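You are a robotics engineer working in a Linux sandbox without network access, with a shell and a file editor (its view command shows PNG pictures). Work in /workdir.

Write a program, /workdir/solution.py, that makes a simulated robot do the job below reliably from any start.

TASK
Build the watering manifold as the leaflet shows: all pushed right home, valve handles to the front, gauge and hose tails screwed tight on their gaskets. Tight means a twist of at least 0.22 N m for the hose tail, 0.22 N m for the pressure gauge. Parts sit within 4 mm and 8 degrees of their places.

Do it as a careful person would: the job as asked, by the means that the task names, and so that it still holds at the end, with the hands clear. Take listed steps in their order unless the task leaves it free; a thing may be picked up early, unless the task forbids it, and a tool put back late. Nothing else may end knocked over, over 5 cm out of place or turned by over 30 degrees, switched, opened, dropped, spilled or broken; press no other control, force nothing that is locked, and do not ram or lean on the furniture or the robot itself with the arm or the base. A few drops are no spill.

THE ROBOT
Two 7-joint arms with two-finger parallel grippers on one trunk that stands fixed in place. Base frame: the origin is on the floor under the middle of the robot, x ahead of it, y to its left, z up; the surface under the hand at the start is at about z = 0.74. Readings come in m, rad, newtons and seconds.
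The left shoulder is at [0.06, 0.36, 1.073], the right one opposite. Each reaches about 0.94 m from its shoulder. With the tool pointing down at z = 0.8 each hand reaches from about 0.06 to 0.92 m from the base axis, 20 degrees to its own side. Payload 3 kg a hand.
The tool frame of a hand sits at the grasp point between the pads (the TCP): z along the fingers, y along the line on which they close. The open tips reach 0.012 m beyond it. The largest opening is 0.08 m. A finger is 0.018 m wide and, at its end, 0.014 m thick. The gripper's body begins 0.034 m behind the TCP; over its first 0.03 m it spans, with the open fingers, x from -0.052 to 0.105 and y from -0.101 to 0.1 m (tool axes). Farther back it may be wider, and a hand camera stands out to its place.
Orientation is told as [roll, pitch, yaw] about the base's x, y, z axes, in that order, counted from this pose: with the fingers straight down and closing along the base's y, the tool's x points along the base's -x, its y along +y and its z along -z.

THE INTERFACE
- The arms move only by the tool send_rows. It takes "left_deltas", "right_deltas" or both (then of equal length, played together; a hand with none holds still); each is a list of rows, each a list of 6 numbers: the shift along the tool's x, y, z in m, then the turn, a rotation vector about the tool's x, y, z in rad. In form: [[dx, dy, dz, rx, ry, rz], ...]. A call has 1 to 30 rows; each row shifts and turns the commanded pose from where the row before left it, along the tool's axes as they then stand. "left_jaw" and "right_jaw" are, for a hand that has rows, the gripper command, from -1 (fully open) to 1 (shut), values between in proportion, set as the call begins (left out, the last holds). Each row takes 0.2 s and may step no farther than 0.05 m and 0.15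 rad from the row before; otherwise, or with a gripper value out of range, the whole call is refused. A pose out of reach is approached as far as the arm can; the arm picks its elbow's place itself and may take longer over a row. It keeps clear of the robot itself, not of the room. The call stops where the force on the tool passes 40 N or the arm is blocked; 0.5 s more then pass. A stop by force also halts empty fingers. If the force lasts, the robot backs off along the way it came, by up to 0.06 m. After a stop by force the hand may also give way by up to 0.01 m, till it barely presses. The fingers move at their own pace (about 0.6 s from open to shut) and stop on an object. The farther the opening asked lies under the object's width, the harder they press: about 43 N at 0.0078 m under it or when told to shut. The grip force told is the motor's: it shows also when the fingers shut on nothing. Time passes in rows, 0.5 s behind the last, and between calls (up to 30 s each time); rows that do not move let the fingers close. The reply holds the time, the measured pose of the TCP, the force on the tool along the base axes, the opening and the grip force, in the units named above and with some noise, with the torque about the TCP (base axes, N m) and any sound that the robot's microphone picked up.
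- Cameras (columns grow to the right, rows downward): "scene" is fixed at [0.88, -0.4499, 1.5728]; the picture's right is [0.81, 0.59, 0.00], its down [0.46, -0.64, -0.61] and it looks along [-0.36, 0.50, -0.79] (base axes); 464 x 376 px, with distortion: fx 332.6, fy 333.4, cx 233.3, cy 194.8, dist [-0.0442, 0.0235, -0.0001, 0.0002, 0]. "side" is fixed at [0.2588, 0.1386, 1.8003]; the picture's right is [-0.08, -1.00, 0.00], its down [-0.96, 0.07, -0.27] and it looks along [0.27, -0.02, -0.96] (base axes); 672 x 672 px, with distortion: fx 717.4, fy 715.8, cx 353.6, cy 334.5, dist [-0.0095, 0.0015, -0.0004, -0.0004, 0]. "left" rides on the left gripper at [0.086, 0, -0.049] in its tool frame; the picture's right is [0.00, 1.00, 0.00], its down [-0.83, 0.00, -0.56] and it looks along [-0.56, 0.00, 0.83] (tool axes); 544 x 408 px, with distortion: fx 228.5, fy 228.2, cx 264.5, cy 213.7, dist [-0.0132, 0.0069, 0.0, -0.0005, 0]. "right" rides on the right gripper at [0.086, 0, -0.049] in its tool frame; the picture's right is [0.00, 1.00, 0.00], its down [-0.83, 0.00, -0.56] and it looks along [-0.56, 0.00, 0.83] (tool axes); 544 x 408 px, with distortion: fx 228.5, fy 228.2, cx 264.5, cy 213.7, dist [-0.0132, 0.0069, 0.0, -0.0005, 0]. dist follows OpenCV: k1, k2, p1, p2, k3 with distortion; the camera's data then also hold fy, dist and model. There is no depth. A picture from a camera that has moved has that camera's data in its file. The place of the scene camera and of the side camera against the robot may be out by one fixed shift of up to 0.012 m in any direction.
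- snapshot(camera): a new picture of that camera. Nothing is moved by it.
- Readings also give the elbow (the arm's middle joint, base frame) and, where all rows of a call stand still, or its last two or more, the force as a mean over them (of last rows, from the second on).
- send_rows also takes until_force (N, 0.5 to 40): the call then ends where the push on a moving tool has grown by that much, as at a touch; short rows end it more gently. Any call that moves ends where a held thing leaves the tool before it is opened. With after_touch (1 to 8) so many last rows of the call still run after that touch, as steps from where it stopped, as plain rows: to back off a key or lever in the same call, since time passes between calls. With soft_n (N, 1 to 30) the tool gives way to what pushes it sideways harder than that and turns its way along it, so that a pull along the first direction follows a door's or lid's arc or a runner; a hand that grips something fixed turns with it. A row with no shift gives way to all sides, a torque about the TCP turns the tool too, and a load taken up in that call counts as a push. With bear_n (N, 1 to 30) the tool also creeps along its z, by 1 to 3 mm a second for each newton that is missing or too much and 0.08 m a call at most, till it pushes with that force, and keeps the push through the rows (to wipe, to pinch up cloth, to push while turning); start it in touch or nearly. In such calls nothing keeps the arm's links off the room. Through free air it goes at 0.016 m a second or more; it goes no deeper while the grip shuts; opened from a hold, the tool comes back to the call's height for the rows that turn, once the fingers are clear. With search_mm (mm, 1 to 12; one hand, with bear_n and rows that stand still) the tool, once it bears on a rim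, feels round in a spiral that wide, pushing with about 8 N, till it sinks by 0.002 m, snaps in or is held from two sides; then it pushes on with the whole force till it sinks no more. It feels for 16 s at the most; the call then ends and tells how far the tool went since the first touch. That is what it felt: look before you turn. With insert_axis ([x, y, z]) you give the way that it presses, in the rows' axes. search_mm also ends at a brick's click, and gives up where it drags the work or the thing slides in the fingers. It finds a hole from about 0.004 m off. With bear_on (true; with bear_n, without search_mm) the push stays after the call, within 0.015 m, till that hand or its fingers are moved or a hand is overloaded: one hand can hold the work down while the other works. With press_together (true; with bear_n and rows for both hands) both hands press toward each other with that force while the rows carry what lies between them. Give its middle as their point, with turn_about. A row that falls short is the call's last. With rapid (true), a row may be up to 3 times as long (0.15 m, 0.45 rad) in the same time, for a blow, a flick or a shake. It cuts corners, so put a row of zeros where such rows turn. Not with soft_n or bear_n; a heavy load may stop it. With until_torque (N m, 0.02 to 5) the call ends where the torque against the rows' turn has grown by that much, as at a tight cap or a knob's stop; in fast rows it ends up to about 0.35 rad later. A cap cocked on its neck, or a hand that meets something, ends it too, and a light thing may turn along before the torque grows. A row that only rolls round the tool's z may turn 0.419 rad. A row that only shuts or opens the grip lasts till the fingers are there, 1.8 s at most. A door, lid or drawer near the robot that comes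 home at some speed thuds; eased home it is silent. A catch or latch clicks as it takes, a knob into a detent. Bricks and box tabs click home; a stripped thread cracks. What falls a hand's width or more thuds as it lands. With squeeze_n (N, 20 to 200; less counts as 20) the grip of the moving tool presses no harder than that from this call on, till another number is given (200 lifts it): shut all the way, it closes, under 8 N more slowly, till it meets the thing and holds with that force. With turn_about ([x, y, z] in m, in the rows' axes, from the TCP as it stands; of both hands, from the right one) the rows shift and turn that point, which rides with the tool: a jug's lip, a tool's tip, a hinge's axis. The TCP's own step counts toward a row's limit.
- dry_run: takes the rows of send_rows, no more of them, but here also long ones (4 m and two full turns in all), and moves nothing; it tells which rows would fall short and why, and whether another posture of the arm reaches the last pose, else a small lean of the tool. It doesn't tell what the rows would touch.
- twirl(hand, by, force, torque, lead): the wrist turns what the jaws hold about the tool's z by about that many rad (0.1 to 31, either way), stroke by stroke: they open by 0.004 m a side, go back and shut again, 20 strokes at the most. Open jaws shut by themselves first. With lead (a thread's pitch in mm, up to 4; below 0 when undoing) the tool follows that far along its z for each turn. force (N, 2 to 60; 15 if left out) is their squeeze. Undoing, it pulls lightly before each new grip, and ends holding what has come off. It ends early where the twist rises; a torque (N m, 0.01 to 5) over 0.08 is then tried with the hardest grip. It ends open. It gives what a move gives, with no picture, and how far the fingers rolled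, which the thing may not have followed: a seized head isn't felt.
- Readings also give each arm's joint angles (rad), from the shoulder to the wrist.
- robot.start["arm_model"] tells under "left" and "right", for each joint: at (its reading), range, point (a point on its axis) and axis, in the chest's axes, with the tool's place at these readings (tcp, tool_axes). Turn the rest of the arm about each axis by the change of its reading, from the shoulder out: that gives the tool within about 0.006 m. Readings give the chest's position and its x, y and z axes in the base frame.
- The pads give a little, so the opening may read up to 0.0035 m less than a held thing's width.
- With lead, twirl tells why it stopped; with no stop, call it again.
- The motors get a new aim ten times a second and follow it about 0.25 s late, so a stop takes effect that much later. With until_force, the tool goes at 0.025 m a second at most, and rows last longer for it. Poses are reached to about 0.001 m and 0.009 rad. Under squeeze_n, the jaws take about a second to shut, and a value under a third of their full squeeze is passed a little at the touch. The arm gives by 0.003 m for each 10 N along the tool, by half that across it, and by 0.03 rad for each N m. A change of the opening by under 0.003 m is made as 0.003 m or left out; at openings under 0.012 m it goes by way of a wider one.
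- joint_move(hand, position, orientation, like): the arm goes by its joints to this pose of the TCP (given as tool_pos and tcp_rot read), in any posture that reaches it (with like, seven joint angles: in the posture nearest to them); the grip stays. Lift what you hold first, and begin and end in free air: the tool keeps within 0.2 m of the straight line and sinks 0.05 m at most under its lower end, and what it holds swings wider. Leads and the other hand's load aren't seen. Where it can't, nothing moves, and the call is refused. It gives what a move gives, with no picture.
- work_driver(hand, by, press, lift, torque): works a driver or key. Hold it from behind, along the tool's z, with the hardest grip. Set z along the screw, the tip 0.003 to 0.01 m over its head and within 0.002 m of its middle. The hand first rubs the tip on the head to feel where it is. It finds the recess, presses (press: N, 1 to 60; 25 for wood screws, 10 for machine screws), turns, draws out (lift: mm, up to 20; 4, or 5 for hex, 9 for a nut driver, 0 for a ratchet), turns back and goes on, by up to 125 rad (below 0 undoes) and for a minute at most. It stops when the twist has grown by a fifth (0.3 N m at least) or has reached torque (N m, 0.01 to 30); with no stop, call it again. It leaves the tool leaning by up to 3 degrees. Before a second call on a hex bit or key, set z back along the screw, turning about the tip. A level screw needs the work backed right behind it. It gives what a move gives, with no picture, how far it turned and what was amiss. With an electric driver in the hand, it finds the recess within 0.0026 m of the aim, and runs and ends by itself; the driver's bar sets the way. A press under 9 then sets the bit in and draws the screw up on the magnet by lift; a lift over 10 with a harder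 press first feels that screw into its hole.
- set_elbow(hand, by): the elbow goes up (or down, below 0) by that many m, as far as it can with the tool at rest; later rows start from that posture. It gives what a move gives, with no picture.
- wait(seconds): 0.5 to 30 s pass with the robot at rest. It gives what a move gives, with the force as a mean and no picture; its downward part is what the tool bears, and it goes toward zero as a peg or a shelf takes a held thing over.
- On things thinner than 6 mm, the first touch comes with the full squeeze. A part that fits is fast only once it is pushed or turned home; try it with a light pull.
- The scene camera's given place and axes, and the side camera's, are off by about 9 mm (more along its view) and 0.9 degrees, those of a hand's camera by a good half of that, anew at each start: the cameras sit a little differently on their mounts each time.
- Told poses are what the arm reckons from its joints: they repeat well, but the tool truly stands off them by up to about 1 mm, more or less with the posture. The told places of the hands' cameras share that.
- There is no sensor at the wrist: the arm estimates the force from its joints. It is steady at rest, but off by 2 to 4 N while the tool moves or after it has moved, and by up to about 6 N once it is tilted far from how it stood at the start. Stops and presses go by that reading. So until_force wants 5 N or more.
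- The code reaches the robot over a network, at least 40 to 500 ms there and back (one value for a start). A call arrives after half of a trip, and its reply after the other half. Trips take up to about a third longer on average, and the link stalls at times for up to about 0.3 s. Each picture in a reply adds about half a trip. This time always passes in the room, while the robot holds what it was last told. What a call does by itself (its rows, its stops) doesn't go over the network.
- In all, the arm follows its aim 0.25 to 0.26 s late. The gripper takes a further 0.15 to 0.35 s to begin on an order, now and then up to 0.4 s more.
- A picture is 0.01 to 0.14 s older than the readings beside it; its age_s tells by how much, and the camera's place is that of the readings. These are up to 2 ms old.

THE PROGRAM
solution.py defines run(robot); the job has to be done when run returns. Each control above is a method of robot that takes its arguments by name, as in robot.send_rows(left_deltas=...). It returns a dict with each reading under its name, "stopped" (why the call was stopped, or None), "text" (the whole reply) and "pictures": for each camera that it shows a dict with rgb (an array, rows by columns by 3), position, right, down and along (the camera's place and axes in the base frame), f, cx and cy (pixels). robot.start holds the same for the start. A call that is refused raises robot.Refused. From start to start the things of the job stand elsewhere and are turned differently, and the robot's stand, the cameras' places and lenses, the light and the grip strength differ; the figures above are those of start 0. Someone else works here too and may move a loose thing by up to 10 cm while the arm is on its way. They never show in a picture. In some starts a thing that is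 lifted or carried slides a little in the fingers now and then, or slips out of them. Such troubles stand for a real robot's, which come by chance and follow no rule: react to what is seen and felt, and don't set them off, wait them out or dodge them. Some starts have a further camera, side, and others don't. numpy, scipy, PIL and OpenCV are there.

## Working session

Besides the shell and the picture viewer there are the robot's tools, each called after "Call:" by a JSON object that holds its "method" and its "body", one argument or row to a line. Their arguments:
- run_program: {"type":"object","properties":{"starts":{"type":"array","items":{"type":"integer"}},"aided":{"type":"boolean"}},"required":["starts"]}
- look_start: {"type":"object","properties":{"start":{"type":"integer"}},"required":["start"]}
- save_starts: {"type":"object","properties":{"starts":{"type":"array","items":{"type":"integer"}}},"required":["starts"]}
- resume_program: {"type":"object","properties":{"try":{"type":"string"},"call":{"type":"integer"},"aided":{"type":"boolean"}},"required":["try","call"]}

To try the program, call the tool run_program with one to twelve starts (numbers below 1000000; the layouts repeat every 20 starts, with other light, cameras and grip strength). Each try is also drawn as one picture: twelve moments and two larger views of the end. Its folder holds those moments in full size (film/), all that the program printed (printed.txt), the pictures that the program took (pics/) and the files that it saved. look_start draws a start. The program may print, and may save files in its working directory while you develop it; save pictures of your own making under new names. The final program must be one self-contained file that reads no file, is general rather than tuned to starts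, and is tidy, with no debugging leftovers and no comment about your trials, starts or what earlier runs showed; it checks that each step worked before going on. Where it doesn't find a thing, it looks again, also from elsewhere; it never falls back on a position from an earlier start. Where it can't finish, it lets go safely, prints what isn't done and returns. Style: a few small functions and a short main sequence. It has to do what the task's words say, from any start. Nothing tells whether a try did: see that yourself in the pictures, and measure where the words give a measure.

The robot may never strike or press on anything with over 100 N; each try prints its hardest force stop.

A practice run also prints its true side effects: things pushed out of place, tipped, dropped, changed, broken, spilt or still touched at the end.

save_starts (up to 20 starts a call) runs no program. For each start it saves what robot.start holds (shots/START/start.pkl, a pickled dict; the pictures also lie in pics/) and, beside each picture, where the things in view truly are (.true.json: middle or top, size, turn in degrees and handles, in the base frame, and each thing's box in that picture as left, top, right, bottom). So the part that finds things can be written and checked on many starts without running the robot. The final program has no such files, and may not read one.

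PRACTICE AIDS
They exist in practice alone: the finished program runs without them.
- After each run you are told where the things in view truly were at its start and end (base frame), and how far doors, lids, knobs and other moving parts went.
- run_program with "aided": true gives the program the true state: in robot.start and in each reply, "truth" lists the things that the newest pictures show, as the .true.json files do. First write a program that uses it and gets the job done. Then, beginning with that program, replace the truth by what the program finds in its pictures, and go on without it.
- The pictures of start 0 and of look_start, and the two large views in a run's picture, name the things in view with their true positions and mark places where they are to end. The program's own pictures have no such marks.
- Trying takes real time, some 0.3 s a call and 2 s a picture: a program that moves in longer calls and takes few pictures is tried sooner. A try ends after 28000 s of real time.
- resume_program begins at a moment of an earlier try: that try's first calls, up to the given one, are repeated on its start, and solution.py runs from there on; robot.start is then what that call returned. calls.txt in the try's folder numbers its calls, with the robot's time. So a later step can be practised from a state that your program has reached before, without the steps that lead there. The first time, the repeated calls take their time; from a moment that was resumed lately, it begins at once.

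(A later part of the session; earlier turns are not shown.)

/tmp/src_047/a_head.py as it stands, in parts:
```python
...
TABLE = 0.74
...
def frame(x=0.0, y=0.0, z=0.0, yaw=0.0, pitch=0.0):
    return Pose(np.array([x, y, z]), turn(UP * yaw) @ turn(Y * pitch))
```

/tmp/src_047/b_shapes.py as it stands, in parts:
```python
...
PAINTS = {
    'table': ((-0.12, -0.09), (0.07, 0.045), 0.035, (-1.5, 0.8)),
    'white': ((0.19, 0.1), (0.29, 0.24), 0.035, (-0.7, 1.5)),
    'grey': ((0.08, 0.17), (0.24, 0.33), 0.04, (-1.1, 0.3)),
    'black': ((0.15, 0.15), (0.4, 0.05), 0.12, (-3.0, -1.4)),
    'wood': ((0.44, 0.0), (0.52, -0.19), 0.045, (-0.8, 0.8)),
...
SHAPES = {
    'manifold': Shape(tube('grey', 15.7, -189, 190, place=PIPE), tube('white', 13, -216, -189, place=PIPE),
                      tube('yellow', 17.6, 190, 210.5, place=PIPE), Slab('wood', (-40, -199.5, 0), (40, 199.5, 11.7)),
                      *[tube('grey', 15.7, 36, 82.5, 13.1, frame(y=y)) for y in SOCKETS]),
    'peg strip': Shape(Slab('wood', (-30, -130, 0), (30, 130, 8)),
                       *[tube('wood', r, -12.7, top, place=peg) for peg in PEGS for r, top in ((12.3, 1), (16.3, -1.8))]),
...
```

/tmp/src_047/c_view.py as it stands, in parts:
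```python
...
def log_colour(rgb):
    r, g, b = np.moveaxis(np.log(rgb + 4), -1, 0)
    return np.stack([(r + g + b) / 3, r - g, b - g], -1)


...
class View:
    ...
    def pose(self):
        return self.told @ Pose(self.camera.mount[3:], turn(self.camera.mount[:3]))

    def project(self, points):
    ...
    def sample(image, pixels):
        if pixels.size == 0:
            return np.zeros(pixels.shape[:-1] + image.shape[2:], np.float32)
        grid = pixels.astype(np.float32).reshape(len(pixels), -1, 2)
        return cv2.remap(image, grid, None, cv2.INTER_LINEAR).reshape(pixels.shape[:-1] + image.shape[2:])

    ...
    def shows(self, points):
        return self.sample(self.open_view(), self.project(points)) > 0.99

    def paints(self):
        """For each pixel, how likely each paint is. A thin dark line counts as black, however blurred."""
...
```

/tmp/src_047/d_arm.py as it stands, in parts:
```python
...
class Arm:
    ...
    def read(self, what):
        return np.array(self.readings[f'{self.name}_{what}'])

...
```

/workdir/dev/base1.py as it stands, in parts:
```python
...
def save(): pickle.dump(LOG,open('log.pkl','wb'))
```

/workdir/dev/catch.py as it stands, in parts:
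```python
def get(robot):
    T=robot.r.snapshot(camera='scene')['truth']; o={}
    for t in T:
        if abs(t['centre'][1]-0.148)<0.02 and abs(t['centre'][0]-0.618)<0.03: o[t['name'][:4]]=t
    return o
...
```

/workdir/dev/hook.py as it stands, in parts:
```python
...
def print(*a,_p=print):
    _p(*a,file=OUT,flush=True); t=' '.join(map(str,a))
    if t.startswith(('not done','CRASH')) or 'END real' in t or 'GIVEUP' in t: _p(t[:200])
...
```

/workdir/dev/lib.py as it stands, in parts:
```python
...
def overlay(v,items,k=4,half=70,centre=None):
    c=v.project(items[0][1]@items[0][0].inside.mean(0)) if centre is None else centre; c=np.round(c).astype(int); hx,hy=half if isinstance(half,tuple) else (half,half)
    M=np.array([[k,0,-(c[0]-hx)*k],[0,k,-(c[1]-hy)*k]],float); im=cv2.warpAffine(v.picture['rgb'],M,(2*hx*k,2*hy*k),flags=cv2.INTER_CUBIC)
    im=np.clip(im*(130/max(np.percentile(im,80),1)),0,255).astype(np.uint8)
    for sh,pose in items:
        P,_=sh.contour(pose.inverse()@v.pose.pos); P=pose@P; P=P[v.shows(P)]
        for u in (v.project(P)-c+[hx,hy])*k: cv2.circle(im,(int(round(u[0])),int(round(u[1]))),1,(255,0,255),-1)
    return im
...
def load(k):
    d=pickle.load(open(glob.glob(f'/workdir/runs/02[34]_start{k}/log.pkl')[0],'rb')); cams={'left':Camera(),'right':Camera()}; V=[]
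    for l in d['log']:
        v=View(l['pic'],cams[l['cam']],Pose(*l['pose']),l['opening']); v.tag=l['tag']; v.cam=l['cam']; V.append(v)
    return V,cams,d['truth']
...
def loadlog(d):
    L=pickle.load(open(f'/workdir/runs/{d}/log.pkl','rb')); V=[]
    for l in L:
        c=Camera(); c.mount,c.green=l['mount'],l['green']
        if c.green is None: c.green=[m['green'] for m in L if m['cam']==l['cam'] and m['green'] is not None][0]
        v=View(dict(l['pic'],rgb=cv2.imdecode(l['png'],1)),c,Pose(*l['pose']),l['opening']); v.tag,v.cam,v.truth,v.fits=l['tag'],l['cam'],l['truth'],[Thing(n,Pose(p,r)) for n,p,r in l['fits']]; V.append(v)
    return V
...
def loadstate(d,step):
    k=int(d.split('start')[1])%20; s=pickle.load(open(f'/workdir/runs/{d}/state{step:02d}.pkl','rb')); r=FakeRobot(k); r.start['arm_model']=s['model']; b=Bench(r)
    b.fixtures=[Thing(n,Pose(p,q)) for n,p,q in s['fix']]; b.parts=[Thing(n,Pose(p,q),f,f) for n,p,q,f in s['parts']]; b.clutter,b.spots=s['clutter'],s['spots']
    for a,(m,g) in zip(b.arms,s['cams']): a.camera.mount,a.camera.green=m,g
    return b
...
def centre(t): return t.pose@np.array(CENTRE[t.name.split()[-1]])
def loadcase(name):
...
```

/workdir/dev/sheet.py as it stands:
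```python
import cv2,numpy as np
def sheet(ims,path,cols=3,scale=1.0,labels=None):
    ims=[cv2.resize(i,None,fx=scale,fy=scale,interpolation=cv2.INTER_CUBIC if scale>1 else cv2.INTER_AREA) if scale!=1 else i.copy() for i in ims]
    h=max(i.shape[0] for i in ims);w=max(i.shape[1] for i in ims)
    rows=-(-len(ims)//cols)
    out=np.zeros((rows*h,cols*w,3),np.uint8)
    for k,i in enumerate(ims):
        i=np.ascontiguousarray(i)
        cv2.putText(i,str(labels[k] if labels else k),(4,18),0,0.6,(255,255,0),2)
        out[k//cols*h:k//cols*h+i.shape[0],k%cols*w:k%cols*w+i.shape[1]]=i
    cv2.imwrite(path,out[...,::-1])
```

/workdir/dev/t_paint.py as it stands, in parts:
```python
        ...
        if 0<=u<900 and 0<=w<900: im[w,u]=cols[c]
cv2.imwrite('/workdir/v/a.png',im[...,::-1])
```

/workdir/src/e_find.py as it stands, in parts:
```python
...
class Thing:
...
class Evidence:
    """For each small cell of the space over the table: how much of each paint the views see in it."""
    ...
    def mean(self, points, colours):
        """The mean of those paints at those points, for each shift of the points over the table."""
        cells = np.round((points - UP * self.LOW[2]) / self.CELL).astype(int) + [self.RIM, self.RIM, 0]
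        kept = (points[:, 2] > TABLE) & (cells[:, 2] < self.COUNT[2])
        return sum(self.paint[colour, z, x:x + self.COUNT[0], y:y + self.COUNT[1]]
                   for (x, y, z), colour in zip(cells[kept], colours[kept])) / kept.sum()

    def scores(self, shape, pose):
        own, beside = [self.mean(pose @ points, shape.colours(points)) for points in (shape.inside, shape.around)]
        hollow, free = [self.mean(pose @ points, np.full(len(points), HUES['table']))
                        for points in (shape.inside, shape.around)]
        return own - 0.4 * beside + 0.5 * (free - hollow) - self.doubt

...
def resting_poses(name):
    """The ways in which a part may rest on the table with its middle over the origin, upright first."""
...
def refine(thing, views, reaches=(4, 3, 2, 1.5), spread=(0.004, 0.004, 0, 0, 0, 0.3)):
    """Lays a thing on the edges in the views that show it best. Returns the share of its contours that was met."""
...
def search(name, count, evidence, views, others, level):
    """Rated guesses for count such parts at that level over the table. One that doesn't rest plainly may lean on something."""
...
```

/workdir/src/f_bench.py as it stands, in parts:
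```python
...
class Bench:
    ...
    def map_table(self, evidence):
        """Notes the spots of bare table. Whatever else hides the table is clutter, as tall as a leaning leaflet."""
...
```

```bash
cd /workdir; cat dev/build.sh dev/par.sh dev/cases.sh dev/t_plan.py dev/t_case.py dev/hook.py dev/lib.py dev/resume.sh dev/ev.sh dev/drop.py; cat /tmp/sub.py
```

```text
#!/bin/bash
# usage: build.sh [extra files]
cd /workdir; python - "$@" <<'P'
import glob,sys
open('solution.py','w').write('\n\n'.join(open(f).read() for f in sorted(glob.glob('src/*.py'))+sys.argv[1:]))
P
#!/bin/bash
export OMP_NUM_THREADS=1 OPENBLAS_NUM_THREADS=1; cd /workdir
python $1 0 1 2 3 4 5 6 7 8 9 > /tmp/a.txt 2>&1 &  python $1 10 11 12 13 14 15 16 17 18 19 > /tmp/b.txt 2>&1; wait; cat /tmp/a.txt /tmp/b.txt
#!/bin/bash
export OMP_NUM_THREADS=1 OPENBLAS_NUM_THREADS=1
for p in 0 1; do python /workdir/dev/t_case.py $p "$@" > /tmp/case$p.txt 2>&1 & done; wait; cat /tmp/case0.txt /tmp/case1.txt | sort
exec(open('/workdir/dev/lib.py').read())
from types import SimpleNamespace as NS
for k in map(int,sys.argv[1:]):
    V,cams,T,M,S=loadcal(k); V=[v for v in V if v.tag in('survey','cal')]
    B=Bench(NS(start=pickle.load(open(f'/workdir/shots/{k}/start.pkl','rb')))); B.fixtures=[M,S]
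    t0=time.time(); E=Evidence(V); B.find_parts(E,V); B.map_table(E); t1=time.time()
    pickle.dump(dict(parts=[(t.name,t.pose.pos,t.pose.rot) for t in B.parts],clutter=B.clutter,spots=B.spots),open(f'/workdir/dev/cal/bench{k}.pkl','wb'))
    bad=[]
    for x in T:
        if x['name'] in NAMES and x['name']!='pressure gauge':
            c=[t for t in B.parts if t.name==NAMES[x['name']] and np.linalg.norm((t.middle-x['centre'])[:2])<0.014]
            if not c: bad.append(x['name'])
    print(k,len(B.parts),len(B.clutter),len(B.spots),bad,[round(darkness(Thing('gasket',S.pose@p),V),2) for p in PEGS],'%.0f'%(t1-t0))
exec(open('/workdir/dev/lib.py').read())
import os
names=sorted(f[:-4] for f in os.listdir('/workdir/dev/cases')); part=int(sys.argv[1]); pick=sys.argv[2:]
if pick: names=[n for n in names if any(p in n for p in pick)]
for name in names[part::2]:
    b,V,T=loadcase(name); t0=time.time(); E=Evidence(V); b.find_fixtures(E,known=b.fixtures[:1]); refine(b.fixtures[1],V,FAR); b.find_parts(E,V); out=[]; left=b.loose(); left=[p for p in left if not p.mounted]
    for u in T:
        if u['centre'][2]<0.7: continue
        c=[p for p in left if p.name==u['name'] and np.linalg.norm(centre(p)-u['centre'])<0.016]
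        if not c: out.append('MISS %s %s t%d'%(u['name'],u['centre'],u['tilt'])); continue
        p=c[0]; left.remove(p); e=np.linalg.norm(centre(p)-u['centre'])*1000; dt=np.degrees(p.pose.tilt)-u['tilt']
        if p.name in ('riser','gasket'): dt=min(abs(dt),abs(180-np.degrees(p.pose.tilt)-u['tilt']))
        if e>6 or abs(dt)>12: out.append('off %s %.0fmm t%d/%d'%(p.name,e,np.degrees(p.pose.tilt),u['tilt']))
    out+=['FALSE %s %s t%d'%(p.name,np.round(centre(p),3).tolist(),np.degrees(p.pose.tilt)) for p in left if p.name!='gauge' or p.pose.tilt>0.1]
    if out: print(name[4:],'%.0fs'%(time.time()-t0),'; '.join(out),flush=True)
import pickle,sys,time,traceback
np.set_printoptions(precision=1,suppress=True,linewidth=220)
LOG=[]; G={'truth':None,'bench':None,'verbose':True}
OUT=open('full.txt','w')
def print(*a,_p=print):
    _p(*a,file=OUT,flush=True); t=' '.join(map(str,a))
    if t.startswith(('not done','CRASH')) or 'END real' in t or 'GIVEUP' in t: _p(t[:200])
def P(*a): print('%4.0f'%(G['bench'].arms[0].readings['t'] if G['bench'] else 0),'#%d'%G.get('calls',0),*a)
def caller(n=2): return sys._getframe(n).f_code.co_name
def rv(r): return np.degrees(Rotation.from_matrix(r).as_rotvec())
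TN={'riser':'white riser','red valve':'red outlet valve','blue valve':'blue outlet valve','yellow valve':'yellow outlet valve','adaptor':'threaded adaptor','stop end':'grey stop end','hose tail':'hose tail','gasket':'black gasket','gauge':'pressure gauge'}
def true(name,near):
    T=[t for t in G['truth'] or [] if t['name']==TN.get(name)]
    if not T: return ''
    t=min(T,key=lambda t:np.linalg.norm(np.array(t['centre'])-near)); return 'true %s y%d t%d'%(t['centre'],t['yaw'],t['tilt'])
def short(t): return 'UNTIL' if 'changed by as much as was asked' in t else t.replace('; the commanded pose is now the measured one','')[:150]
class Spy:
    def __init__(s,r): s.r=r; s.start=r.start; s.Refused=r.Refused
    def __getattr__(s,n):
        def f(**k):
            r=getattr(s.r,n)(**k); G['calls']=G.get('calls',0)+1
            if n=='snapshot': G['truth']=r.get('truth')
            elif n not in ('dry_run','wait') and (r.get('stopped') or n!='send_rows' or 'search_mm' in k or r.get('sound') or 'microphone' in r['text'] or 'heard' in r['text']):
                h=k.get('hand') or ('left' if 'left_deltas' in k else 'right')
                P('   ',n,h,np.array(r[h+'_tool_pos'])*1000,'F',r[h+'_wrist_force'],'w',r[h+'_width'],short(r.get('stopped') or ''),{a:b for a,b in r.items() if not a.startswith(('left_','right_','chest','text','truth','pictures','stopped','stops so','left joints','right joints')) and a!='t'} or '')
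            return r
        return f
_look=Arm.look
def look(s):
    v=_look(s); ok,png=cv2.imencode('.png',v.picture['rgb'])
    v.index=len(LOG); LOG.append(dict(tag=caller(),cam=s.name,pic={k:x for k,x in v.picture.items() if k!='rgb'},png=png,pose=(v.tool.pos,v.tool.rot),opening=v.opening,mount=s.camera.mount,green=s.camera.green,truth=G['truth'],fits=[])); return v
Arm.look=look
_fol=Arm.follow
def follow(s,poses,opening=None,**o):
    a=s.aim; r=_fol(s,poses,opening,**o)
    if not r and not s.readings['stopped']: P('    SHORT',caller(),caller(3),caller(4),len(poses),'from',a.pos*1000,'to',poses[-1].pos*1000,'err',(s.pose.pos-poses[-1].pos)*1000,rv(s.pose.rot@poses[-1].rot.T),'F',s.read('wrist_force'),'w',s.read('width'),'q',s.read('joint angles'))
    return r
Arm.follow=follow
_fit=fit_edges
def fit_edges(*a,**k):
    r=_fit(*a,**k); G['met']=r[1]; G.setdefault('fits',[]).append(r); return r
_locate=locate
def locate(thing,view):
    p=thing.pose; who=caller()
    try: _locate(thing,view)
    finally:
        q=thing.pose; LOG[view.index]['fits'].append((thing.name,q.pos,q.rot))
        P('  v%d'%view.index,who,thing.name,'met %.2f'%G['met'],q.pos*1000,'d',(q.pos-p.pos)*1000,rv(q.rot@p.rot.T),true(thing.name,thing.middle))
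_mis=misplacement
def misplacement(stem,home,view):
    r=_mis(stem,home,view); P('  v%d'%view.index,'misplacement',stem.name,'met %.2f'%G['met'],r*1000,true(stem.name,stem.middle)); return r
_cg=check_grip
def check_grip(view,plan):
    g=plan.grip; G['fits']=[]; thing=plan.thing
    try: _cg(view,plan)
    finally:
        q=view.tool@plan.grip.inverse(); p=view.tool@g.inverse(); LOG[view.index]['fits'].append((thing.name,q.pos,q.rot))
        T=[t for t in G['truth'] or [] if t['name']==TN[thing.name]]; c=p@CENTRE[thing.name.split()[-1]]; e=''
        if T:
            t=min(T,key=lambda t:np.linalg.norm(np.array(t['centre'])-c)); e='true-nominal(tool) %s t%d'%((np.array(t['centre'])-c)@view.tool.rot*1000,t['tilt'])
        P('  v%d'%view.index,'held',thing.name,*['%s %.2f'%((v-plan.seeming)*[1000,1000,1000,57],m) for v,m in (G['fits'][0],max(G['fits'],key=lambda f:f[1]))],'USED' if plan.grip is not g else '',e,'F%.1f'%plan.arm.read('grip_force'))
CENTRE={'end':[0,0,0.0138],'riser':[0,0,0.035],'valve':[0.0105,0,0.038],'adaptor':[0,0,0.025],'gasket':[0,0,0],'tail':[0,0,0.0213],'gauge':[0,0,0.022]}
_si=sighting
def sighting(name,home,views):
    G['fits']=[]; r=_si(name,home,views); t=r or Thing(name,home); LOG[views[0].index]['fits'].append((name,t.pose.pos,t.pose.rot))
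    P('  v%d'%views[0].index,caller(),name,'SEEN' if r else 'NOT SEEN','met %.2f like %.2f'%(max(m for v,m in G['fits']),likeness(t,views)),'d',(t.pose.pos-home.pos)*1000,rv(t.pose.rot@home.rot.T),true(name,t.middle)); return r
_lg=let_go
def let_go(arm):
    if arm.load: P('    let go gap %.1f'%(arm.load.gap()*1000),caller())
    _lg(arm)
_take=take
def take(bench,plan):
    a=plan.thing.pose@plan.grip; b=plan.goal@plan.grip
    P(G.pop('who',None) or caller(),plan.thing.name,plan.arm.name,'ANYHOW'*(plan.opening==OPEN),'tilt %d>%d'%(np.degrees(plan.thing.pose.tilt),np.degrees(plan.goal.tilt)),'cost %.1f'%plan.cost,'tilts %d %d'%(180-np.degrees(a.tilt),180-np.degrees(b.tilt)),'yaws %d %d'%(np.degrees((a@DOWN).yaw),np.degrees((b@DOWN).yaw)),plan.thing.pose.pos*1000,'->',plan.goal.pos*1000)
    _take(bench,plan); P('    held w %.4f f %.1f'%(plan.arm.read('width'),plan.arm.read('grip_force')))
_gs=gasket_slide
def gasket_slide(view,plan):
    r=_gs(view,plan); P('  v%d'%view.index,'ring slide %.0f'%(r*1000),'w %.4f F %.1f'%(plan.arm.read('width'),G['sg'])); return r
_sg=steady_grip
def steady_grip(arm):
    G['sg']=_sg(arm)
    if not 0.5<G['sg']<1.7: P('      pinch w %.4f F %.1f'%(arm.read('width'),G['sg']))
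    return G['sg']
_cal=calibrate
def calibrate(arm,views,things):
    m=_cal(arm,views,things); P('cal',arm.name,len(views),'met %.2f'%m,arm.camera.mount*1000,things[0].pose.pos*1000); return m
_survey=survey
def survey(bench):
    G['bench']=bench; _survey(bench); P('survey',len(bench.parts),['%s %s t%d %s'%(p.name,p.middle*1000,np.degrees(p.pose.tilt),true(p.name,p.middle)) for p in bench.loose() if abs(np.degrees(p.pose.tilt)-112)>0.01 if p.pose.tilt>0.03 or abs(p.pose.pos[2]-(0.7607 if p.name=='gasket' else 0.74))>0.001],'v%d'%(len(LOG)-10))
_fit1=fit
def fit(bench,name,place):
    pickle.dump(state(bench),open('state%02d.pkl'%sum(p.fitted for p in bench.parts),'wb')); P('STEP',sum(p.fitted for p in bench.parts),name)
    _fit1(bench,name,place)
def state(b):
    return dict(calls=G['calls'],fix=[(t.name,t.pose.pos,t.pose.rot) for t in b.fixtures],parts=[(t.name,t.pose.pos,t.pose.rot,t.fitted) for t in b.parts],clutter=b.clutter,spots=b.spots,cams=[(a.camera.mount,a.camera.green) for a in b.arms],model=b.arms[0].readings['arm_model'])
def restore(robot,path):
    d=pickle.load(open(path,'rb')); robot.start.setdefault('arm_model',d['model']); b=Bench(robot); G['bench']=b; G['calls']=d['calls']
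    b.fixtures=[Thing(n,Pose(p,r)) for n,p,r in d['fix']]; b.parts=[Thing(n,Pose(p,r),f,f) for n,p,r,f in d['parts']]; b.clutter,b.spots=d['clutter'],d['spots']; b.surveys=1; b.calibrated=True
    for a,(m,g) in zip(b.arms,d['cams']): a.camera.mount,a.camera.green=m,g
    return b
main=run
def run(robot):
    t0=time.time()
    try: main(Spy(robot))
    except Exception as e: print('CRASH',repr(e)[:300],' < '.join('%s:%d'%(f.name,f.lineno) for f in traceback.extract_tb(e.__traceback__)[::-1]))
    finally: pickle.dump(LOG,open('log.pkl','wb')); P('END real %.0f'%(time.time()-t0))
import glob,pickle,sys,time
sys.path.insert(0,'/workdir/dev')
from sheet import sheet
for f in sorted(glob.glob('/workdir/src/*.py')): exec(compile(open(f).read(),f,'exec'))
np.set_printoptions(precision=4,suppress=True,linewidth=220)
CAMT=Pose(np.array([0.086,0,-0.049]),np.array([[0,1,0],[-0.829,0,-0.559],[-0.559,0,0.829]]).T)
def mkview(l,cams,opening=0.08):
    v=View(l['pic'],cams[l['cam']],None,l.get('opening',l.get('read',{}).get(l['cam']+'_width',opening))); v.tool=v.told@CAMT.inverse(); v.tag=l['tag']; v.cam=l['cam']; return v
def overlay(v,items,k=4,half=70,centre=None):
    c=v.project(items[0][1]@items[0][0].inside.mean(0)) if centre is None else centre; c=np.round(c).astype(int); hx,hy=half if isinstance(half,tuple) else (half,half)
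    M=np.array([[k,0,-(c[0]-hx)*k],[0,k,-(c[1]-hy)*k]],float); im=cv2.warpAffine(v.picture['rgb'],M,(2*hx*k,2*hy*k),flags=cv2.INTER_CUBIC)
    im=np.clip(im*(130/max(np.percentile(im,80),1)),0,255).astype(np.uint8)
    for sh,pose in items:
        P,_=sh.contour(pose.inverse()@v.pose.pos); P=pose@P; P=P[v.shows(P)]
        for u in (v.project(P)-c+[hx,hy])*k: cv2.circle(im,(int(round(u[0])),int(round(u[1]))),1,(255,0,255),-1)
    return im
NAMES={'white riser':'riser','red outlet valve':'red valve','blue outlet valve':'blue valve','yellow outlet valve':'yellow valve','threaded adaptor':'adaptor','grey stop end':'stop end','hose tail':'hose tail','black gasket':'gasket','pressure gauge':'gauge'}
def load(k):
    d=pickle.load(open(glob.glob(f'/workdir/runs/02[34]_start{k}/log.pkl')[0],'rb')); cams={'left':Camera(),'right':Camera()}; V=[]
    for l in d['log']:
        v=View(l['pic'],cams[l['cam']],Pose(*l['pose']),l['opening']); v.tag=l['tag']; v.cam=l['cam']; V.append(v)
    return V,cams,d['truth']
def loadcal(k):
    V,cams,T=load(k); c=pickle.load(open(f'/workdir/dev/cal/{k}.pkl','rb'))
    for n in cams: cams[n].mount=c['mount'][n]; cams[n].green=c['green'][n]
    return V,cams,T,Thing('manifold',Pose(*c['M'])),Thing('peg strip',Pose(*c['S']))
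def truth_things(T):
    out=[]
    for t in T:
        if t['name'] not in NAMES or 'gasket' in t['name'] or t['tilt']>20: continue
        n=NAMES[t['name']]; c=t['centre']; p=frame(c[0],c[1],TABLE,deg(t['yaw']-90))
        if 'valve' in n: p=p.moved(-0.0105*p.rot[:,0])
        out.append(Thing(n,p))
    return out
def first_hit(shape,eye,pts):
    d=unit(pts-eye); r=np.linalg.norm(pts-eye,axis=1); s=np.arange(-0.07,0.002,0.001)
    P=pts[:,None]+d[:,None]*s[:,None]; D=np.array([p.distance(P) for p in shape.pieces]); hit=(D.min(0)<=0).argmax(1)
    return D[:,np.arange(len(pts)),hit].argmin(0)
def edge_stats(samples,reach=2.5):
    """samples: (view, shape, pose). Prints for each circle/side of the model how far the picture's edge lies off, in mm."""
    from collections import defaultdict
    D=defaultdict(list)
    for v,sh,pose in samples:
        P,Dr=sh.contour(pose.inverse()@v.pose.pos); ok=v.shows(pose@P); P,Dr=P[ok],Dr[ok]
        if len(P)<5: continue
        f,n,w=v.edges_near(pose@P,Dr@pose.rot.T,reach); u=v.project(pose@P); miss=((f-u)*n).sum(1)
        pc=np.argmin([np.abs(p.distance(P))+1*(np.min(np.linalg.norm(p.edges()[None,:,:3]-P[:,None],axis=-1),1)>1e-6) for p in sh.pieces],0)
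        for j in set(pc):
            m=pc==j; p=sh.pieces[j]
            if isinstance(p,Slab):
                er=np.where(np.abs(Dr[m][:,:1])>0.5,np.sign(P[m][:,1:2])*Y,np.sign(P[m][:,:1])*X); ez=np.tile(UP,(m.sum(),1)); keys=[('slab','end' if abs(d[0])>0.5 else 'side%+d'%np.sign(q[0])) for d,q in zip(Dr[m],P[m])]
            else:
                L=p.place.inverse()@P[m]; er=unit(L*[1,1,0])@p.place.rot.T; ez=np.tile(p.place.axis,(m.sum(),1)); side=np.abs(Dr[m]@p.place.axis)>0.1
                keys=[(p.colour,'side' if s else 'ring',round(np.hypot(*l[:2])*1000,1 if not s else 0),round(l[2]*1000,1) if not s else round(l[2]*1000/(6 if sh is not SHAPES['manifold'] else 40))*(6 if sh is not SHAPES['manifold'] else 40)) for l,s in zip(L,side)]
            J=[((v.project(pose@(P[m]+e*0.001))-u[m])*n[m]).sum(1) for e in(er,ez)]
            for k,a,b,c,d in zip(keys,J[0],J[1],miss[m],w[m]): D[k].append((a,b,c,d))
    for k in sorted(D,key=lambda k:(k[0],k[-1],k[1])):
        a=np.array(D[k]); w=a[:,3].copy(); x=np.zeros(2); A=a[:,:2] if k[1] == 'ring' or k[0]=='slab' else a[:,:2]*[1,0]
        for _ in range(6):
            ww=w/(1+((A@x-a[:,2])/0.7)**2); x=np.linalg.solve(A.T@(A*ww[:,None])+0.5*np.eye(2),A.T@(ww*a[:,2]))
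        print('  %-40s n %5d strength %.2f hit %.2f  dr %+.2f dz %+.2f'%(' '.join(map(str,k)),len(a),w.mean(),np.mean(w*(np.abs(A@x-a[:,2])<0.8)),*x))
def loaddet(k): return [Thing(n,Pose(p,r)) for n,p,r in pickle.load(open(f'/workdir/dev/cal/det{k}.pkl','rb'))]
def loadlog(d):
    L=pickle.load(open(f'/workdir/runs/{d}/log.pkl','rb')); V=[]
    for l in L:
        c=Camera(); c.mount,c.green=l['mount'],l['green']
        if c.green is None: c.green=[m['green'] for m in L if m['cam']==l['cam'] and m['green'] is not None][0]
        v=View(dict(l['pic'],rgb=cv2.imdecode(l['png'],1)),c,Pose(*l['pose']),l['opening']); v.tag,v.cam,v.truth,v.fits=l['tag'],l['cam'],l['truth'],[Thing(n,Pose(p,r)) for n,p,r in l['fits']]; V.append(v)
    return V
class FakeRobot:
    Refused=Exception
    def __init__(s,k): s.start=pickle.load(open(f'/workdir/shots/{k}/start.pkl','rb'))
def loadstate(d,step):
    k=int(d.split('start')[1])%20; s=pickle.load(open(f'/workdir/runs/{d}/state{step:02d}.pkl','rb')); r=FakeRobot(k); r.start['arm_model']=s['model']; b=Bench(r)
    b.fixtures=[Thing(n,Pose(p,q)) for n,p,q in s['fix']]; b.parts=[Thing(n,Pose(p,q),f,f) for n,p,q,f in s['parts']]; b.clutter,b.spots=s['clutter'],s['spots']
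    for a,(m,g) in zip(b.arms,s['cams']): a.camera.mount,a.camera.green=m,g
    return b
CENTRE={'end':[0,0,0.0138],'riser':[0,0,0.035],'valve':[0.0105,0,0.038],'adaptor':[0,0,0.025],'gasket':[0,0,0],'tail':[0,0,0.0213],'gauge':[0,0,0.022]}
def centre(t): return t.pose@np.array(CENTRE[t.name.split()[-1]])
def loadcase(name):
    c=pickle.load(open(f'/workdir/dev/cases/{name}.pkl','rb')); b=loadstate(c['run'],c['step']); V=[]
    for l in c['logs']:
        cam=Camera(); cam.mount,cam.green=l['mount'],l['green']; v=View(dict(l['pic'],rgb=cv2.imdecode(l['png'],1)),cam,Pose(*l['pose']),l['opening']); v.cam=l['cam']; V.append(v)
    for cam in ('left','right'):
        own=[v for v in V if v.cam==cam]; own[0].camera.learn_green(own)
        for v in own: v.camera=own[0].camera
    T=[dict(t,name=NAMES[t['name']]) for t in c['truth']]
    for n,place in LEAFLET:
        t=Thing(n,b.fixtures[0].pose@place,True)
        if not any(p.fitted and p.name==n and np.linalg.norm(p.pose.pos-t.pose.pos)<0.01 for p in b.parts) and any(u['name']==n and np.linalg.norm((centre(t)-u['centre'])*[1,1,0.4])<0.012 for u in T): b.parts.append(t)
    T=[u for u in T if not any(p.mounted and p.name==u['name'] and np.linalg.norm((centre(p)-u['centre'])*[1,1,0.4])<0.02 for p in b.parts)]
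    return b,V,T
#!/bin/bash
# usage: resume.sh run_dir step [last]
cd /workdir; python - "$@" <<'P'
import sys,pickle
d,k=sys.argv[1],int(sys.argv[2]); last=int(sys.argv[3]) if len(sys.argv)>3 else 17
s=pickle.load(open(f'{d}/state{k:02d}.pkl','rb')); print('resume at call',s['calls'])
open('/tmp/res.py','w').write(f'''
def main(robot):
    bench=restore(robot,'/workdir/{d}/state{k:02d}.pkl')
    for name,place in LEAFLET[{k}:{last}]: fit(bench,name,place)
    pickle.dump(state(bench),open('state{last:02d}.pkl','wb'))
''')
P
dev/build.sh dev/hook.py /tmp/res.py
#!/bin/bash
# events of a run
grep -E "STEP|DROP|GIVEUP|^fitting|^finding|survey|shift_aside|40 N|USED|CRASH|NOT SEEN.*confirm|confirm.*NOT" /workdir/runs/$1/full.txt | awk '/STEP/{s=$0;next} {if(s){print s; s=""} print}' | sed -E 's/the (left|right) hand did not get there/\1/; s/; the commanded pose.*//; s/stopped in row [0-9]+ \((left|right) hand\): //; s/ +/ /g; s/yaws [-0-9]+ [-0-9]+//' | sed -E "s/(, )?'hose tail \[[^']*t11[12] [^']*'//g" | grep -v "TEST DROP" | cut -c1-${2:-210}
DROP={'rng':None,'left':None,'done':set(),'n':0}
_follow=Arm.follow
def follow(s,poses,opening=None,**o):
    plan=s.load
    if plan and DROP['left'] is not None and DROP['plan'] is plan and not plan.thing.mounted:
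        for k,p in enumerate(poses):
            prev=poses[k-1] if k else s.aim; phase=DROP['phase']; d=np.linalg.norm((p.pos-plan.seat().pos)[:2]); up=p.pos[2]-(plan.thing.pose@plan.grip).pos[2]
            hit=up>DROP['left'] if phase==0 else (up>0.05 and d<DROP['left']) if phase==1 else d<0.002 and up>0.03
            if hit:
                DROP['left']=None
                if k: _follow(s,poses[:k],opening,**o)
                _follow(s,poses[k:k+3],min(float(s.read('width'))+0.012,0.08)); s.jaws(0); s.readings['stopped']='TEST DROP'; P('SAY DROP',plan.thing.name,'phase',phase,s.pose.pos*1000); return False
    return _follow(s,poses,opening,**o)
Arm.follow=follow
_take2=take
def take(bench,plan):
    if DROP['rng'] is None: DROP['rng']=np.random.default_rng(int(bench.fixtures[0].pose.pos[0]*1e6)%10000+SEED)
    step=sum(p.fitted for p in bench.parts); r=DROP['rng']; DROP['left']=None
    if caller()!='shift_aside' and step not in DROP['done']:
        DROP['done'].add(step)
        if r.random()<RATE(step):
            ph=r.choice(3,p=[0.45,0.35,0.2]); DROP.update(phase=ph,plan=plan,left=r.uniform(0.03,0.13) if ph==0 else r.uniform(0.1,0.9)*np.linalg.norm((plan.thing.pose.pos-plan.goal.pos)[:2]))
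    G['who']=caller(); _take2(bench,plan)
_fit2=fit
def fit(bench,name,place):
    try: _fit2(bench,name,place)
    except Trouble as t:
        P('SAY GIVEUP',t); GAVE.append(place.pos[1])
        if name=='stop end':
            bench.parts=[p for p in bench.parts if p.name!=name]+[Thing(name,bench.fixtures[0].pose@place,True,True)]
GAVE=[]
def main(robot):
    bench=Bench(robot); G['bench']=bench; persist(bench,'finding the parts',lambda:survey(bench))
    for name,place in LEAFLET[:LAST]:
        if place.pos[1] not in GAVE: fit(bench,name,place)
    for arm in bench.arms: park(bench,arm)
def sub(f,a,b,n=1):
    s=open(f).read(); assert s.count(a)>=1,(f,a); assert n==0 or s.count(a)==n,(f,a,s.count(a)); open(f,'w').write(s.replace(a,b))
def between(f,a,b,new):
    s=open(f).read(); i=s.index(a); j=s.index(b,i) if b else len(s); open(f,'w').write(s[:i]+new+s[j:])
```

```bash
cd /workdir; time dev/par.sh dev/t_plan.py
```

```text
0 17 3725 2788 [] [np.float32(0.69), np.float32(0.71), np.float32(0.71), np.float32(0.74)] 14
1 17 2099 2457 [] [np.float32(0.76), np.float32(0.74), np.float32(0.73), np.float32(0.73)] 13
2 17 4316 2816 [] [np.float32(0.74), np.float32(0.74), np.float32(0.72), np.float32(0.72)] 13
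3 17 3336 2694 [] [np.float32(0.72), np.float32(0.71), np.float32(0.72), np.float32(0.72)] 11
4 17 3600 3062 [] [np.float32(0.75), np.float32(0.74), np.float32(0.72), np.float32(0.72)] 17
5 17 5045 3179 [] [np.float32(0.74), np.float32(0.73), np.float32(0.71), np.float32(0.72)] 12
6 17 4304 2611 [] [np.float32(0.72), np.float32(0.74), np.float32(0.71), np.float32(0.72)] 15
7 17 4479 3017 [] [np.float32(0.71), np.float32(0.7), np.float32(0.7), np.float32(0.72)] 17
8 17 5014 2925 [] [np.float32(0.75), np.float32(0.73), np.float32(0.72), np.float32(0.72)] 15
9 17 3046 2627 [] [np.float32(0.73), np.float32(0.73), np.float32(0.72), np.float32(0.73)] 11
10 17 4548 2638 [] [np.float32(0.72), np.float32(0.71), np.float32(0.71), np.float32(0.7)] 15
11 17 3630 2655 [] [np.float32(0.72), np.float32(0.71), np.float32(0.69), np.float32(0.71)] 14
12 17 3165 2359 [] [np.float32(0.73), np.float32(0.73), np.float32(0.71), np.float32(0.7)] 19
13 17 4847 2983 [] [np.float32(0.72), np.float32(0.7), np.float32(0.71), np.float32(0.71)] 11
14 17 5660 2746 [] [np.float32(0.72), np.float32(0.71), np.float32(0.71), np.float32(0.73)] 16
15 17 4927 3444 [] [np.float32(0.7), np.float32(0.7), np.float32(0.7), np.float32(0.7)] 14
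16 17 3448 2669 [] [np.float32(0.73), np.float32(0.73), np.float32(0.71), np.float32(0.71)] 13
17 17 4688 3229 [] [np.float32(0.74), np.float32(0.72), np.float32(0.73), np.float32(0.73)] 13
18 17 5258 2747 [] [np.float32(0.7), np.float32(0.67), np.float32(0.64), np.float32(0.62)] 14
19 17 4654 3132 [] [np.float32(0.72), np.float32(0.72), np.float32(0.71), np.float32(0.71)] 15
real	2m24.294s
user	4m37.347s
sys	0m2.701s
```

```bash
cd /workdir; cat dev/mkbench.py | head -30; ls dev/cases | sed 's/_v[0-9]*.pkl//' | sort | uniq -c
```

```text
# collects the surveys of logged runs as detection cases
exec(open('/workdir/dev/lib.py').read())
import re,os,collections
os.makedirs('/workdir/dev/cases',exist_ok=True)
for d in sys.argv[1:]:
    L=pickle.load(open(f'/workdir/runs/{d}/log.pkl','rb')); step=None; seen=collections.Counter()
    for line in open(f'/workdir/runs/{d}/full.txt'):
        m=re.search(r'STEP (\d+)',line)
        if m: step=int(m.group(1))
        m=re.search(r' survey .* v(\d+)$',line.strip())
        if m and step is not None:
            k=int(m.group(1)); ls=[l for l in L[k:k+10] if l['tag']=='look_from' and l['pose'][0][2]>1.03]; T={}
            for l in ls:
                for t in l['truth'] or []:
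                    if t['name'] in NAMES: T[(t['name'],*np.round(np.array(t['centre'])/0.004))]=t
            U=[]
            for t in T.values():
                if not any(u['name']==t['name'] and np.linalg.norm(np.subtract(u['centre'],t['centre']))<0.012 for u in U): U.append(t)
            sig=tuple(sorted((t['name'],*np.round(np.array(t['centre'])/0.01)) for t in U)); seen[sig]+=1
            if seen[sig]<=2: pickle.dump(dict(run=d,step=step,logs=ls,truth=U),open(f'/workdir/dev/cases/{d}_v{k:03d}.pkl','wb'))
     13 043_start1
     17 043_start11
     11 043_start4
     18 043_start8
      6 047_start22
      3 047_start26
```

```bash
cd /workdir; cat >> dev/lib.py <<'P'
def off_table(d):
    import os
    f=f'/workdir/dev/cal/off_{d}.npy'
    if not os.path.exists(f):
        b=loadstate(d,0); V=[v for v in loadlog(d)[:24] if v.tag=='look_from'][:20]
        for v in V: v.camera=b.arms[v.cam=='right'].camera
        b.map_table(Evidence(V)); np.save(f,b.off_table)
    return np.load(f)
P
sed -i "s/E=Evidence(V); b.find_fixtures/E=Evidence(V,0.3*off_table(name[:-5])); b.find_fixtures/" dev/t_case.py
python - <<'P'
import sys; sys.path.insert(0,'/tmp'); from sub import *
sub('/workdir/dev/hook.py',"clutter=b.clutter,spots=b.spots,","clutter=b.clutter,spots=b.spots,off=b.off_table,")
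sub('/workdir/dev/hook.py',"b.surveys=1; b.calibrated=True","b.surveys=1; b.calibrated=True; b.off_table=d.get('off',b.off_table)")
P
python - <<'P'
exec(open('/workdir/dev/lib.py').read())
ims=[]
for d in ('043_start1','043_start11','043_start4','043_start8','047_start22','047_start26'):
    m=off_table(d); ims.append(np.repeat((255*(~m))[::-1,::-1,None],3,2).astype(np.uint8))
cv2.imwrite('/workdir/v/a.png',np.vstack([np.hstack(ims[:3]),np.hstack(ims[3:])]))
P
time dev/cases.sh
```

```text
start11_v225 15s FALSE gasket [0.913, 0.523, 0.765] t59
start11_v237 15s FALSE gasket [0.908, 0.523, 0.765] t48
start11_v253 18s FALSE gasket [0.911, 0.523, 0.765] t59
start11_v269 17s FALSE gasket [0.908, 0.524, 0.765] t54
start11_v397 14s FALSE gauge [0.788, 0.228, 0.753] t55; FALSE gasket [0.912, 0.523, 0.765] t59
start11_v412 14s FALSE gauge [0.36, 0.136, 0.763] t74; FALSE gasket [0.911, 0.523, 0.762] t49
start1_v085 16s FALSE gasket [0.553, 0.276, 0.761] t0; FALSE gasket [0.554, 0.211, 0.761] t0; FALSE gasket [0.554, 0.146, 0.761] t0; FALSE gasket [0.554, 0.081, 0.761] t0; FALSE yellow valve [0.458, 0.359, 0.778] t0; FALSE hose tail [0.467, 0.042, 0.755] t112; FALSE hose tail [0.564, -0.122, 0.755] t112; FALSE hose tail [0.464, 0.116, 0.761] t0; FALSE adaptor [0.572, -0.051, 0.765] t0
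start1_v097 20s FALSE gasket [0.553, 0.276, 0.761] t0; FALSE gasket [0.554, 0.211, 0.761] t0; FALSE gasket [0.554, 0.146, 0.761] t0; FALSE gasket [0.554, 0.081, 0.761] t0; FALSE yellow valve [0.458, 0.359, 0.778] t0; FALSE hose tail [0.467, 0.042, 0.755] t112; FALSE hose tail [0.564, -0.122, 0.755] t112; FALSE hose tail [0.464, 0.116, 0.761] t0; FALSE adaptor [0.57, -0.051, 0.765] t0; FALSE blue valve [0.645, 0.38, 0.757] t89
start1_v136 18s MISS adaptor [0.61, 0.031, 0.762] t114
start22_v138 8s FALSE hose tail [0.422, -0.265, 0.755] t112
start22_v152 8s FALSE hose tail [0.421, -0.264, 0.755] t112
start4_v100 18s FALSE gasket [0.52, 0.236, 0.761] t0; FALSE gasket [0.522, 0.171, 0.761] t0; FALSE gasket [0.525, 0.106, 0.761] t0; FALSE gasket [0.527, 0.041, 0.761] t0; FALSE yellow valve [0.416, 0.23, 0.778] t0; FALSE hose tail [0.516, -0.079, 0.755] t112; FALSE hose tail [0.449, 0.064, 0.761] t0; FALSE hose tail [0.366, -0.111, 0.755] t112; FALSE adaptor [0.355, 0.065, 0.765] t0
start4_v148 15s FALSE gasket [0.525, 0.233, 0.767] t89
start4_v162 16s FALSE gasket [0.525, 0.228, 0.765] t59
start4_v186 16s MISS gasket [0.543, 0.205, 0.75] t0
start4_v318 16s FALSE hose tail [0.517, -0.079, 0.755] t112; FALSE hose tail [0.449, 0.064, 0.761] t0; FALSE hose tail [0.366, -0.111, 0.755] t112; FALSE gasket [0.539, 0.051, 0.76] t29; FALSE gasket [0.531, 0.213, 0.757] t17
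start8_v026 21s MISS riser [0.395, 0.488, 0.775] t0; FALSE riser [0.677, -0.161, 0.753] t89
start8_v042 17s MISS riser [0.395, 0.488, 0.775] t0; FALSE riser [0.677, -0.16, 0.753] t89
start8_v059 17s MISS riser [0.395, 0.488, 0.775] t0; FALSE riser [0.678, -0.161, 0.753] t89
start8_v081 17s MISS riser [0.395, 0.488, 0.775] t0; FALSE riser [0.677, -0.16, 0.753] t89
start8_v095 17s MISS riser [0.395, 0.488, 0.775] t0; FALSE riser [0.677, -0.16, 0.753] t89
start8_v113 15s MISS riser [0.395, 0.488, 0.775] t0; FALSE riser [0.681, -0.159, 0.753] t89
start8_v356 6s FALSE gauge [0.508, -0.111, 0.762] t180
real	8m18.696s
user	15m56.945s
sys	0m7.455s
```

View /workdir/v/a.png

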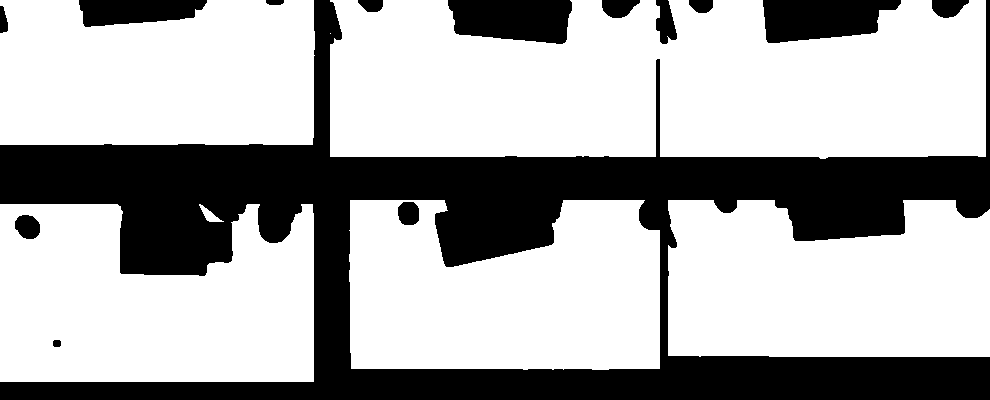

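```bash
cd /workdir; head -12 runs/043_start8/full.txt | cut -c1-400; python - <<'P'
exec(open('/workdir/dev/lib.py').read())
b=loadstate('043_start8',0)
for p in b.parts:
    if p.name=='riser': print(p.name,centre(p),np.degrees(p.pose.tilt))
b,V,T=loadcase('043_start8_v026')
print([(t['name'],t['centre']) for t in T if t['name']=='riser'])
E=Evidence(V)
for r,t in search('riser',4,E,V,b.fixtures,0): print(round(r,2),centre(t),np.degrees(t.pose.tilt))
ims=[]
for P in ([0.395,0.488,0.775],[0.677,-0.16,0.753]):
    P=np.array(P); vs=sorted([v for v in V if v.shows(P[None])[0]],key=lambda v:np.linalg.norm(v.pose.pos-P))[:3]
    ims.append(np.hstack([overlay(v,[],k=3,half=55,centre=v.project(P)) for v in vs]+[np.zeros((330,330,3),np.uint8)]*(3-len(vs))))
cv2.imwrite('/workdir/v/a.png',np.vstack(ims)[...,::-1])
P
```

```text
  53 #32 cal right 5 met 0.78 [-5.1  8.7  3.5  5.7  4.9 -2.9] [517.7 149.7 740. ]
  78 #43 cal left 5 met 0.78 [ 3.7  7.5 -0.8 -1.  -2.  -2.2] [517.7 150.9 740. ]
  78 #43 survey 17 ['hose tail [298.6 -40.9 756.8] t112 true [0.298, -0.043, 0.754] y-73 t112', 'hose tail [319.7  40.3 756.8] t112 true [0.322, 0.045, 0.754] y81 t112', 'riser [ 676.9 -162.9  752. ] t89 true [0.583, 0.053, 0.775] y68 t0'] v10
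  78 #43 STEP 0 stop end
  78 #43 shift_aside gauge left grasp  tilt 0>0 cost 0.3 tilts 0 0 yaws -45 -60 [ 513.2 -122.7  740. ] -> [ 372.  -311.9  741. ]
 105 #45   v20 take gauge met 0.89 [ 512.8 -120.9  740. ] d [-0.3  1.7  0. ] [0. 0. 0.] 
 113 #50     held w 0.0485 f 33.2
 120 #54     let go gap 0.4 put_down
 123 #56 push_on stop end right grasp  tilt 0>89 cost 2.0 tilts 54 35 yaws -30 90 [ 359.8 -142.7  740. ] -> [518.4 -43.1 776. ]
 137 #62   v22 take stop end met 0.55 [ 360.2 -142.8  740. ] d [ 0.3 -0.2  0. ] [0. 0. 0.] true [0.36, -0.141, 0.754] y-18 t0
 145 #67     held w 0.0323 f 32.6
 149 #70 SAY DROP stop end phase 0 [ 360.9 -142.6  940.1]
riser [0.6152 0.2065 0.775 ] 0.0
riser [0.2687 0.3004 0.775 ] 0.0
riser [0.5839 0.0528 0.775 ] 0.0
riser [ 0.6776 -0.1604  0.753 ] 89.99999999999999
[('riser', [0.395, 0.488, 0.775]), ('riser', [0.27, 0.3, 0.775]), ('riser', [0.583, 0.053, 0.775]), ('riser', [0.615, 0.206, 0.775])]
1.97 [0.6148 0.2067 0.775 ] 0.0
1.94 [0.5834 0.0535 0.775 ] 0.0
1.84 [0.2687 0.2998 0.775 ] 0.0
1.22 [ 0.6774 -0.1612  0.753 ] 89.99999999999999
1.07 [0.708 0.216 0.753] 89.99999999999999
0.94 [0.685 0.205 0.775] 0.0
0.91 [0.7117 0.214  0.775 ] 0.0
0.93 [ 0.8219 -0.1879  0.753 ] 89.99999999999999
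1.03 [ 0.3618 -0.3169  0.775 ] 0.0
```

View /workdir/v/a.png

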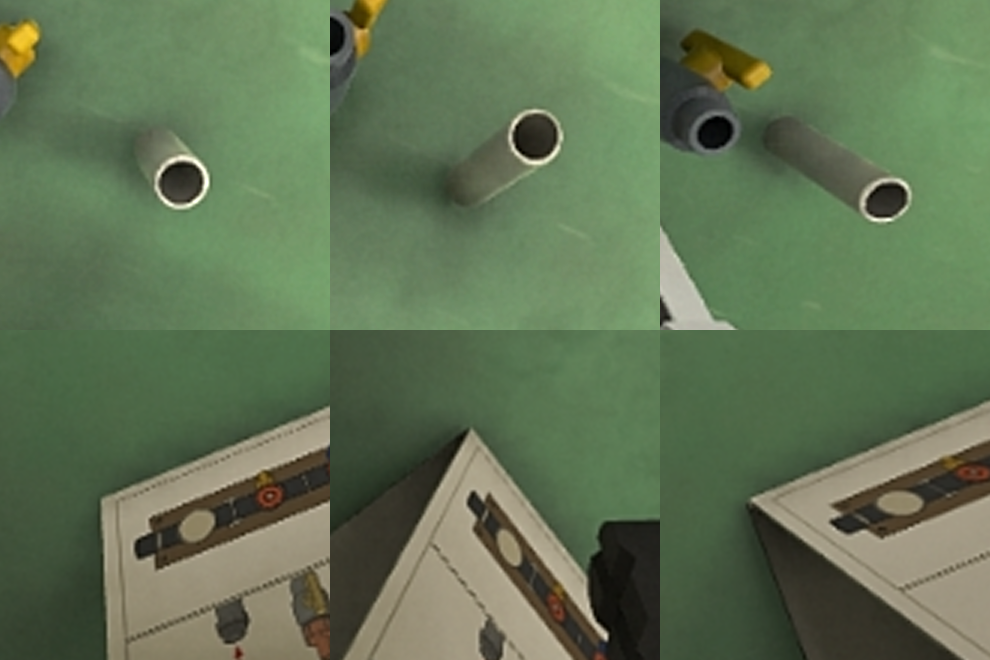

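```bash
cd /workdir; python - <<'P'
exec(open('/workdir/dev/lib.py').read())
b,V,T=loadcase('043_start8_v026')
E=Evidence(V); sh=SHAPES['riser']; pose=resting_poses('riser')[0]
S=E.scores(sh,pose)
for t in T:
    if t['name']!='riser': continue
    c=np.array(t['centre']); i=np.round((c[:2]-E.LOW[:2])/E.CELL).astype(int); w=S[i[0]-2:i[0]+3,i[1]-2:i[1]+3]; th=Thing('riser',frame(c[0],c[1],TABLE)); 
    print(c,w.max(),'met',refine(th,V))
    for v in V:
        P=th.pose@sh.inside; ok=v.shows(P)
        if ok.sum()>50:
            col=log_colour(v.sample(v.rgb,v.project(P[ok])))-v.camera.green; p=v.sample(v.paints(),v.project(P[ok])).mean(0)
            print('   ',v.cam,np.round(np.median(col,0),2),{k:round(float(x),2) for k,x in zip(PAINTS,p) if x>0.1})
P
```

```text
[0.395 0.488 0.775] 0.72290069828545 met 0.8745594
    left [0.07 0.19 0.11] {'table': 0.11, 'white': 0.63, 'black': 0.19}
    left [-0.1   0.16  0.07] {'table': 0.22, 'white': 0.59, 'black': 0.12}
    left [-0.1   0.15  0.1 ] {'table': 0.24, 'white': 0.6}
[0.27  0.3   0.775] 0.9871434489429225 met 0.85187423
    left [0.28 0.19 0.08] {'white': 0.72, 'black': 0.13}
    left [-0.02  0.18  0.08] {'white': 0.89}
    left [-0.02  0.18  0.07] {'white': 0.82}
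    left [-0.11  0.17  0.09] {'table': 0.11, 'white': 0.74}
[0.583 0.053 0.775] 1.0645654069966284 met 0.8793291
    left [0.32 0.22 0.11] {'white': 0.91}
    left [0.32 0.24 0.11] {'white': 0.86}
    left [-0.23  0.21  0.15] {'white': 0.47, 'black': 0.49}
    left [0.12 0.26 0.14] {'white': 0.96}
    right [0.02 0.2  0.09] {'table': 0.17, 'white': 0.79}
    right [-0.01  0.23  0.12] {'white': 0.75, 'black': 0.16}
    right [0.11 0.26 0.15] {'white': 0.84}
[0.615 0.206 0.775] 1.080033005060364 met 0.8928375
    left [0.42 0.23 0.12] {'white': 0.88}
    left [0.45 0.21 0.1 ] {'white': 0.83}
    left [0.24 0.2  0.08] {'white': 0.74, 'black': 0.17}
    left [0.05 0.21 0.1 ] {'white': 0.78, 'black': 0.14}
    left [0.14 0.23 0.12] {'white': 0.86}
    right [0.05 0.21 0.11] {'white': 0.82, 'black': 0.1}
    right [0.12 0.22 0.12] {'white': 0.87}
```

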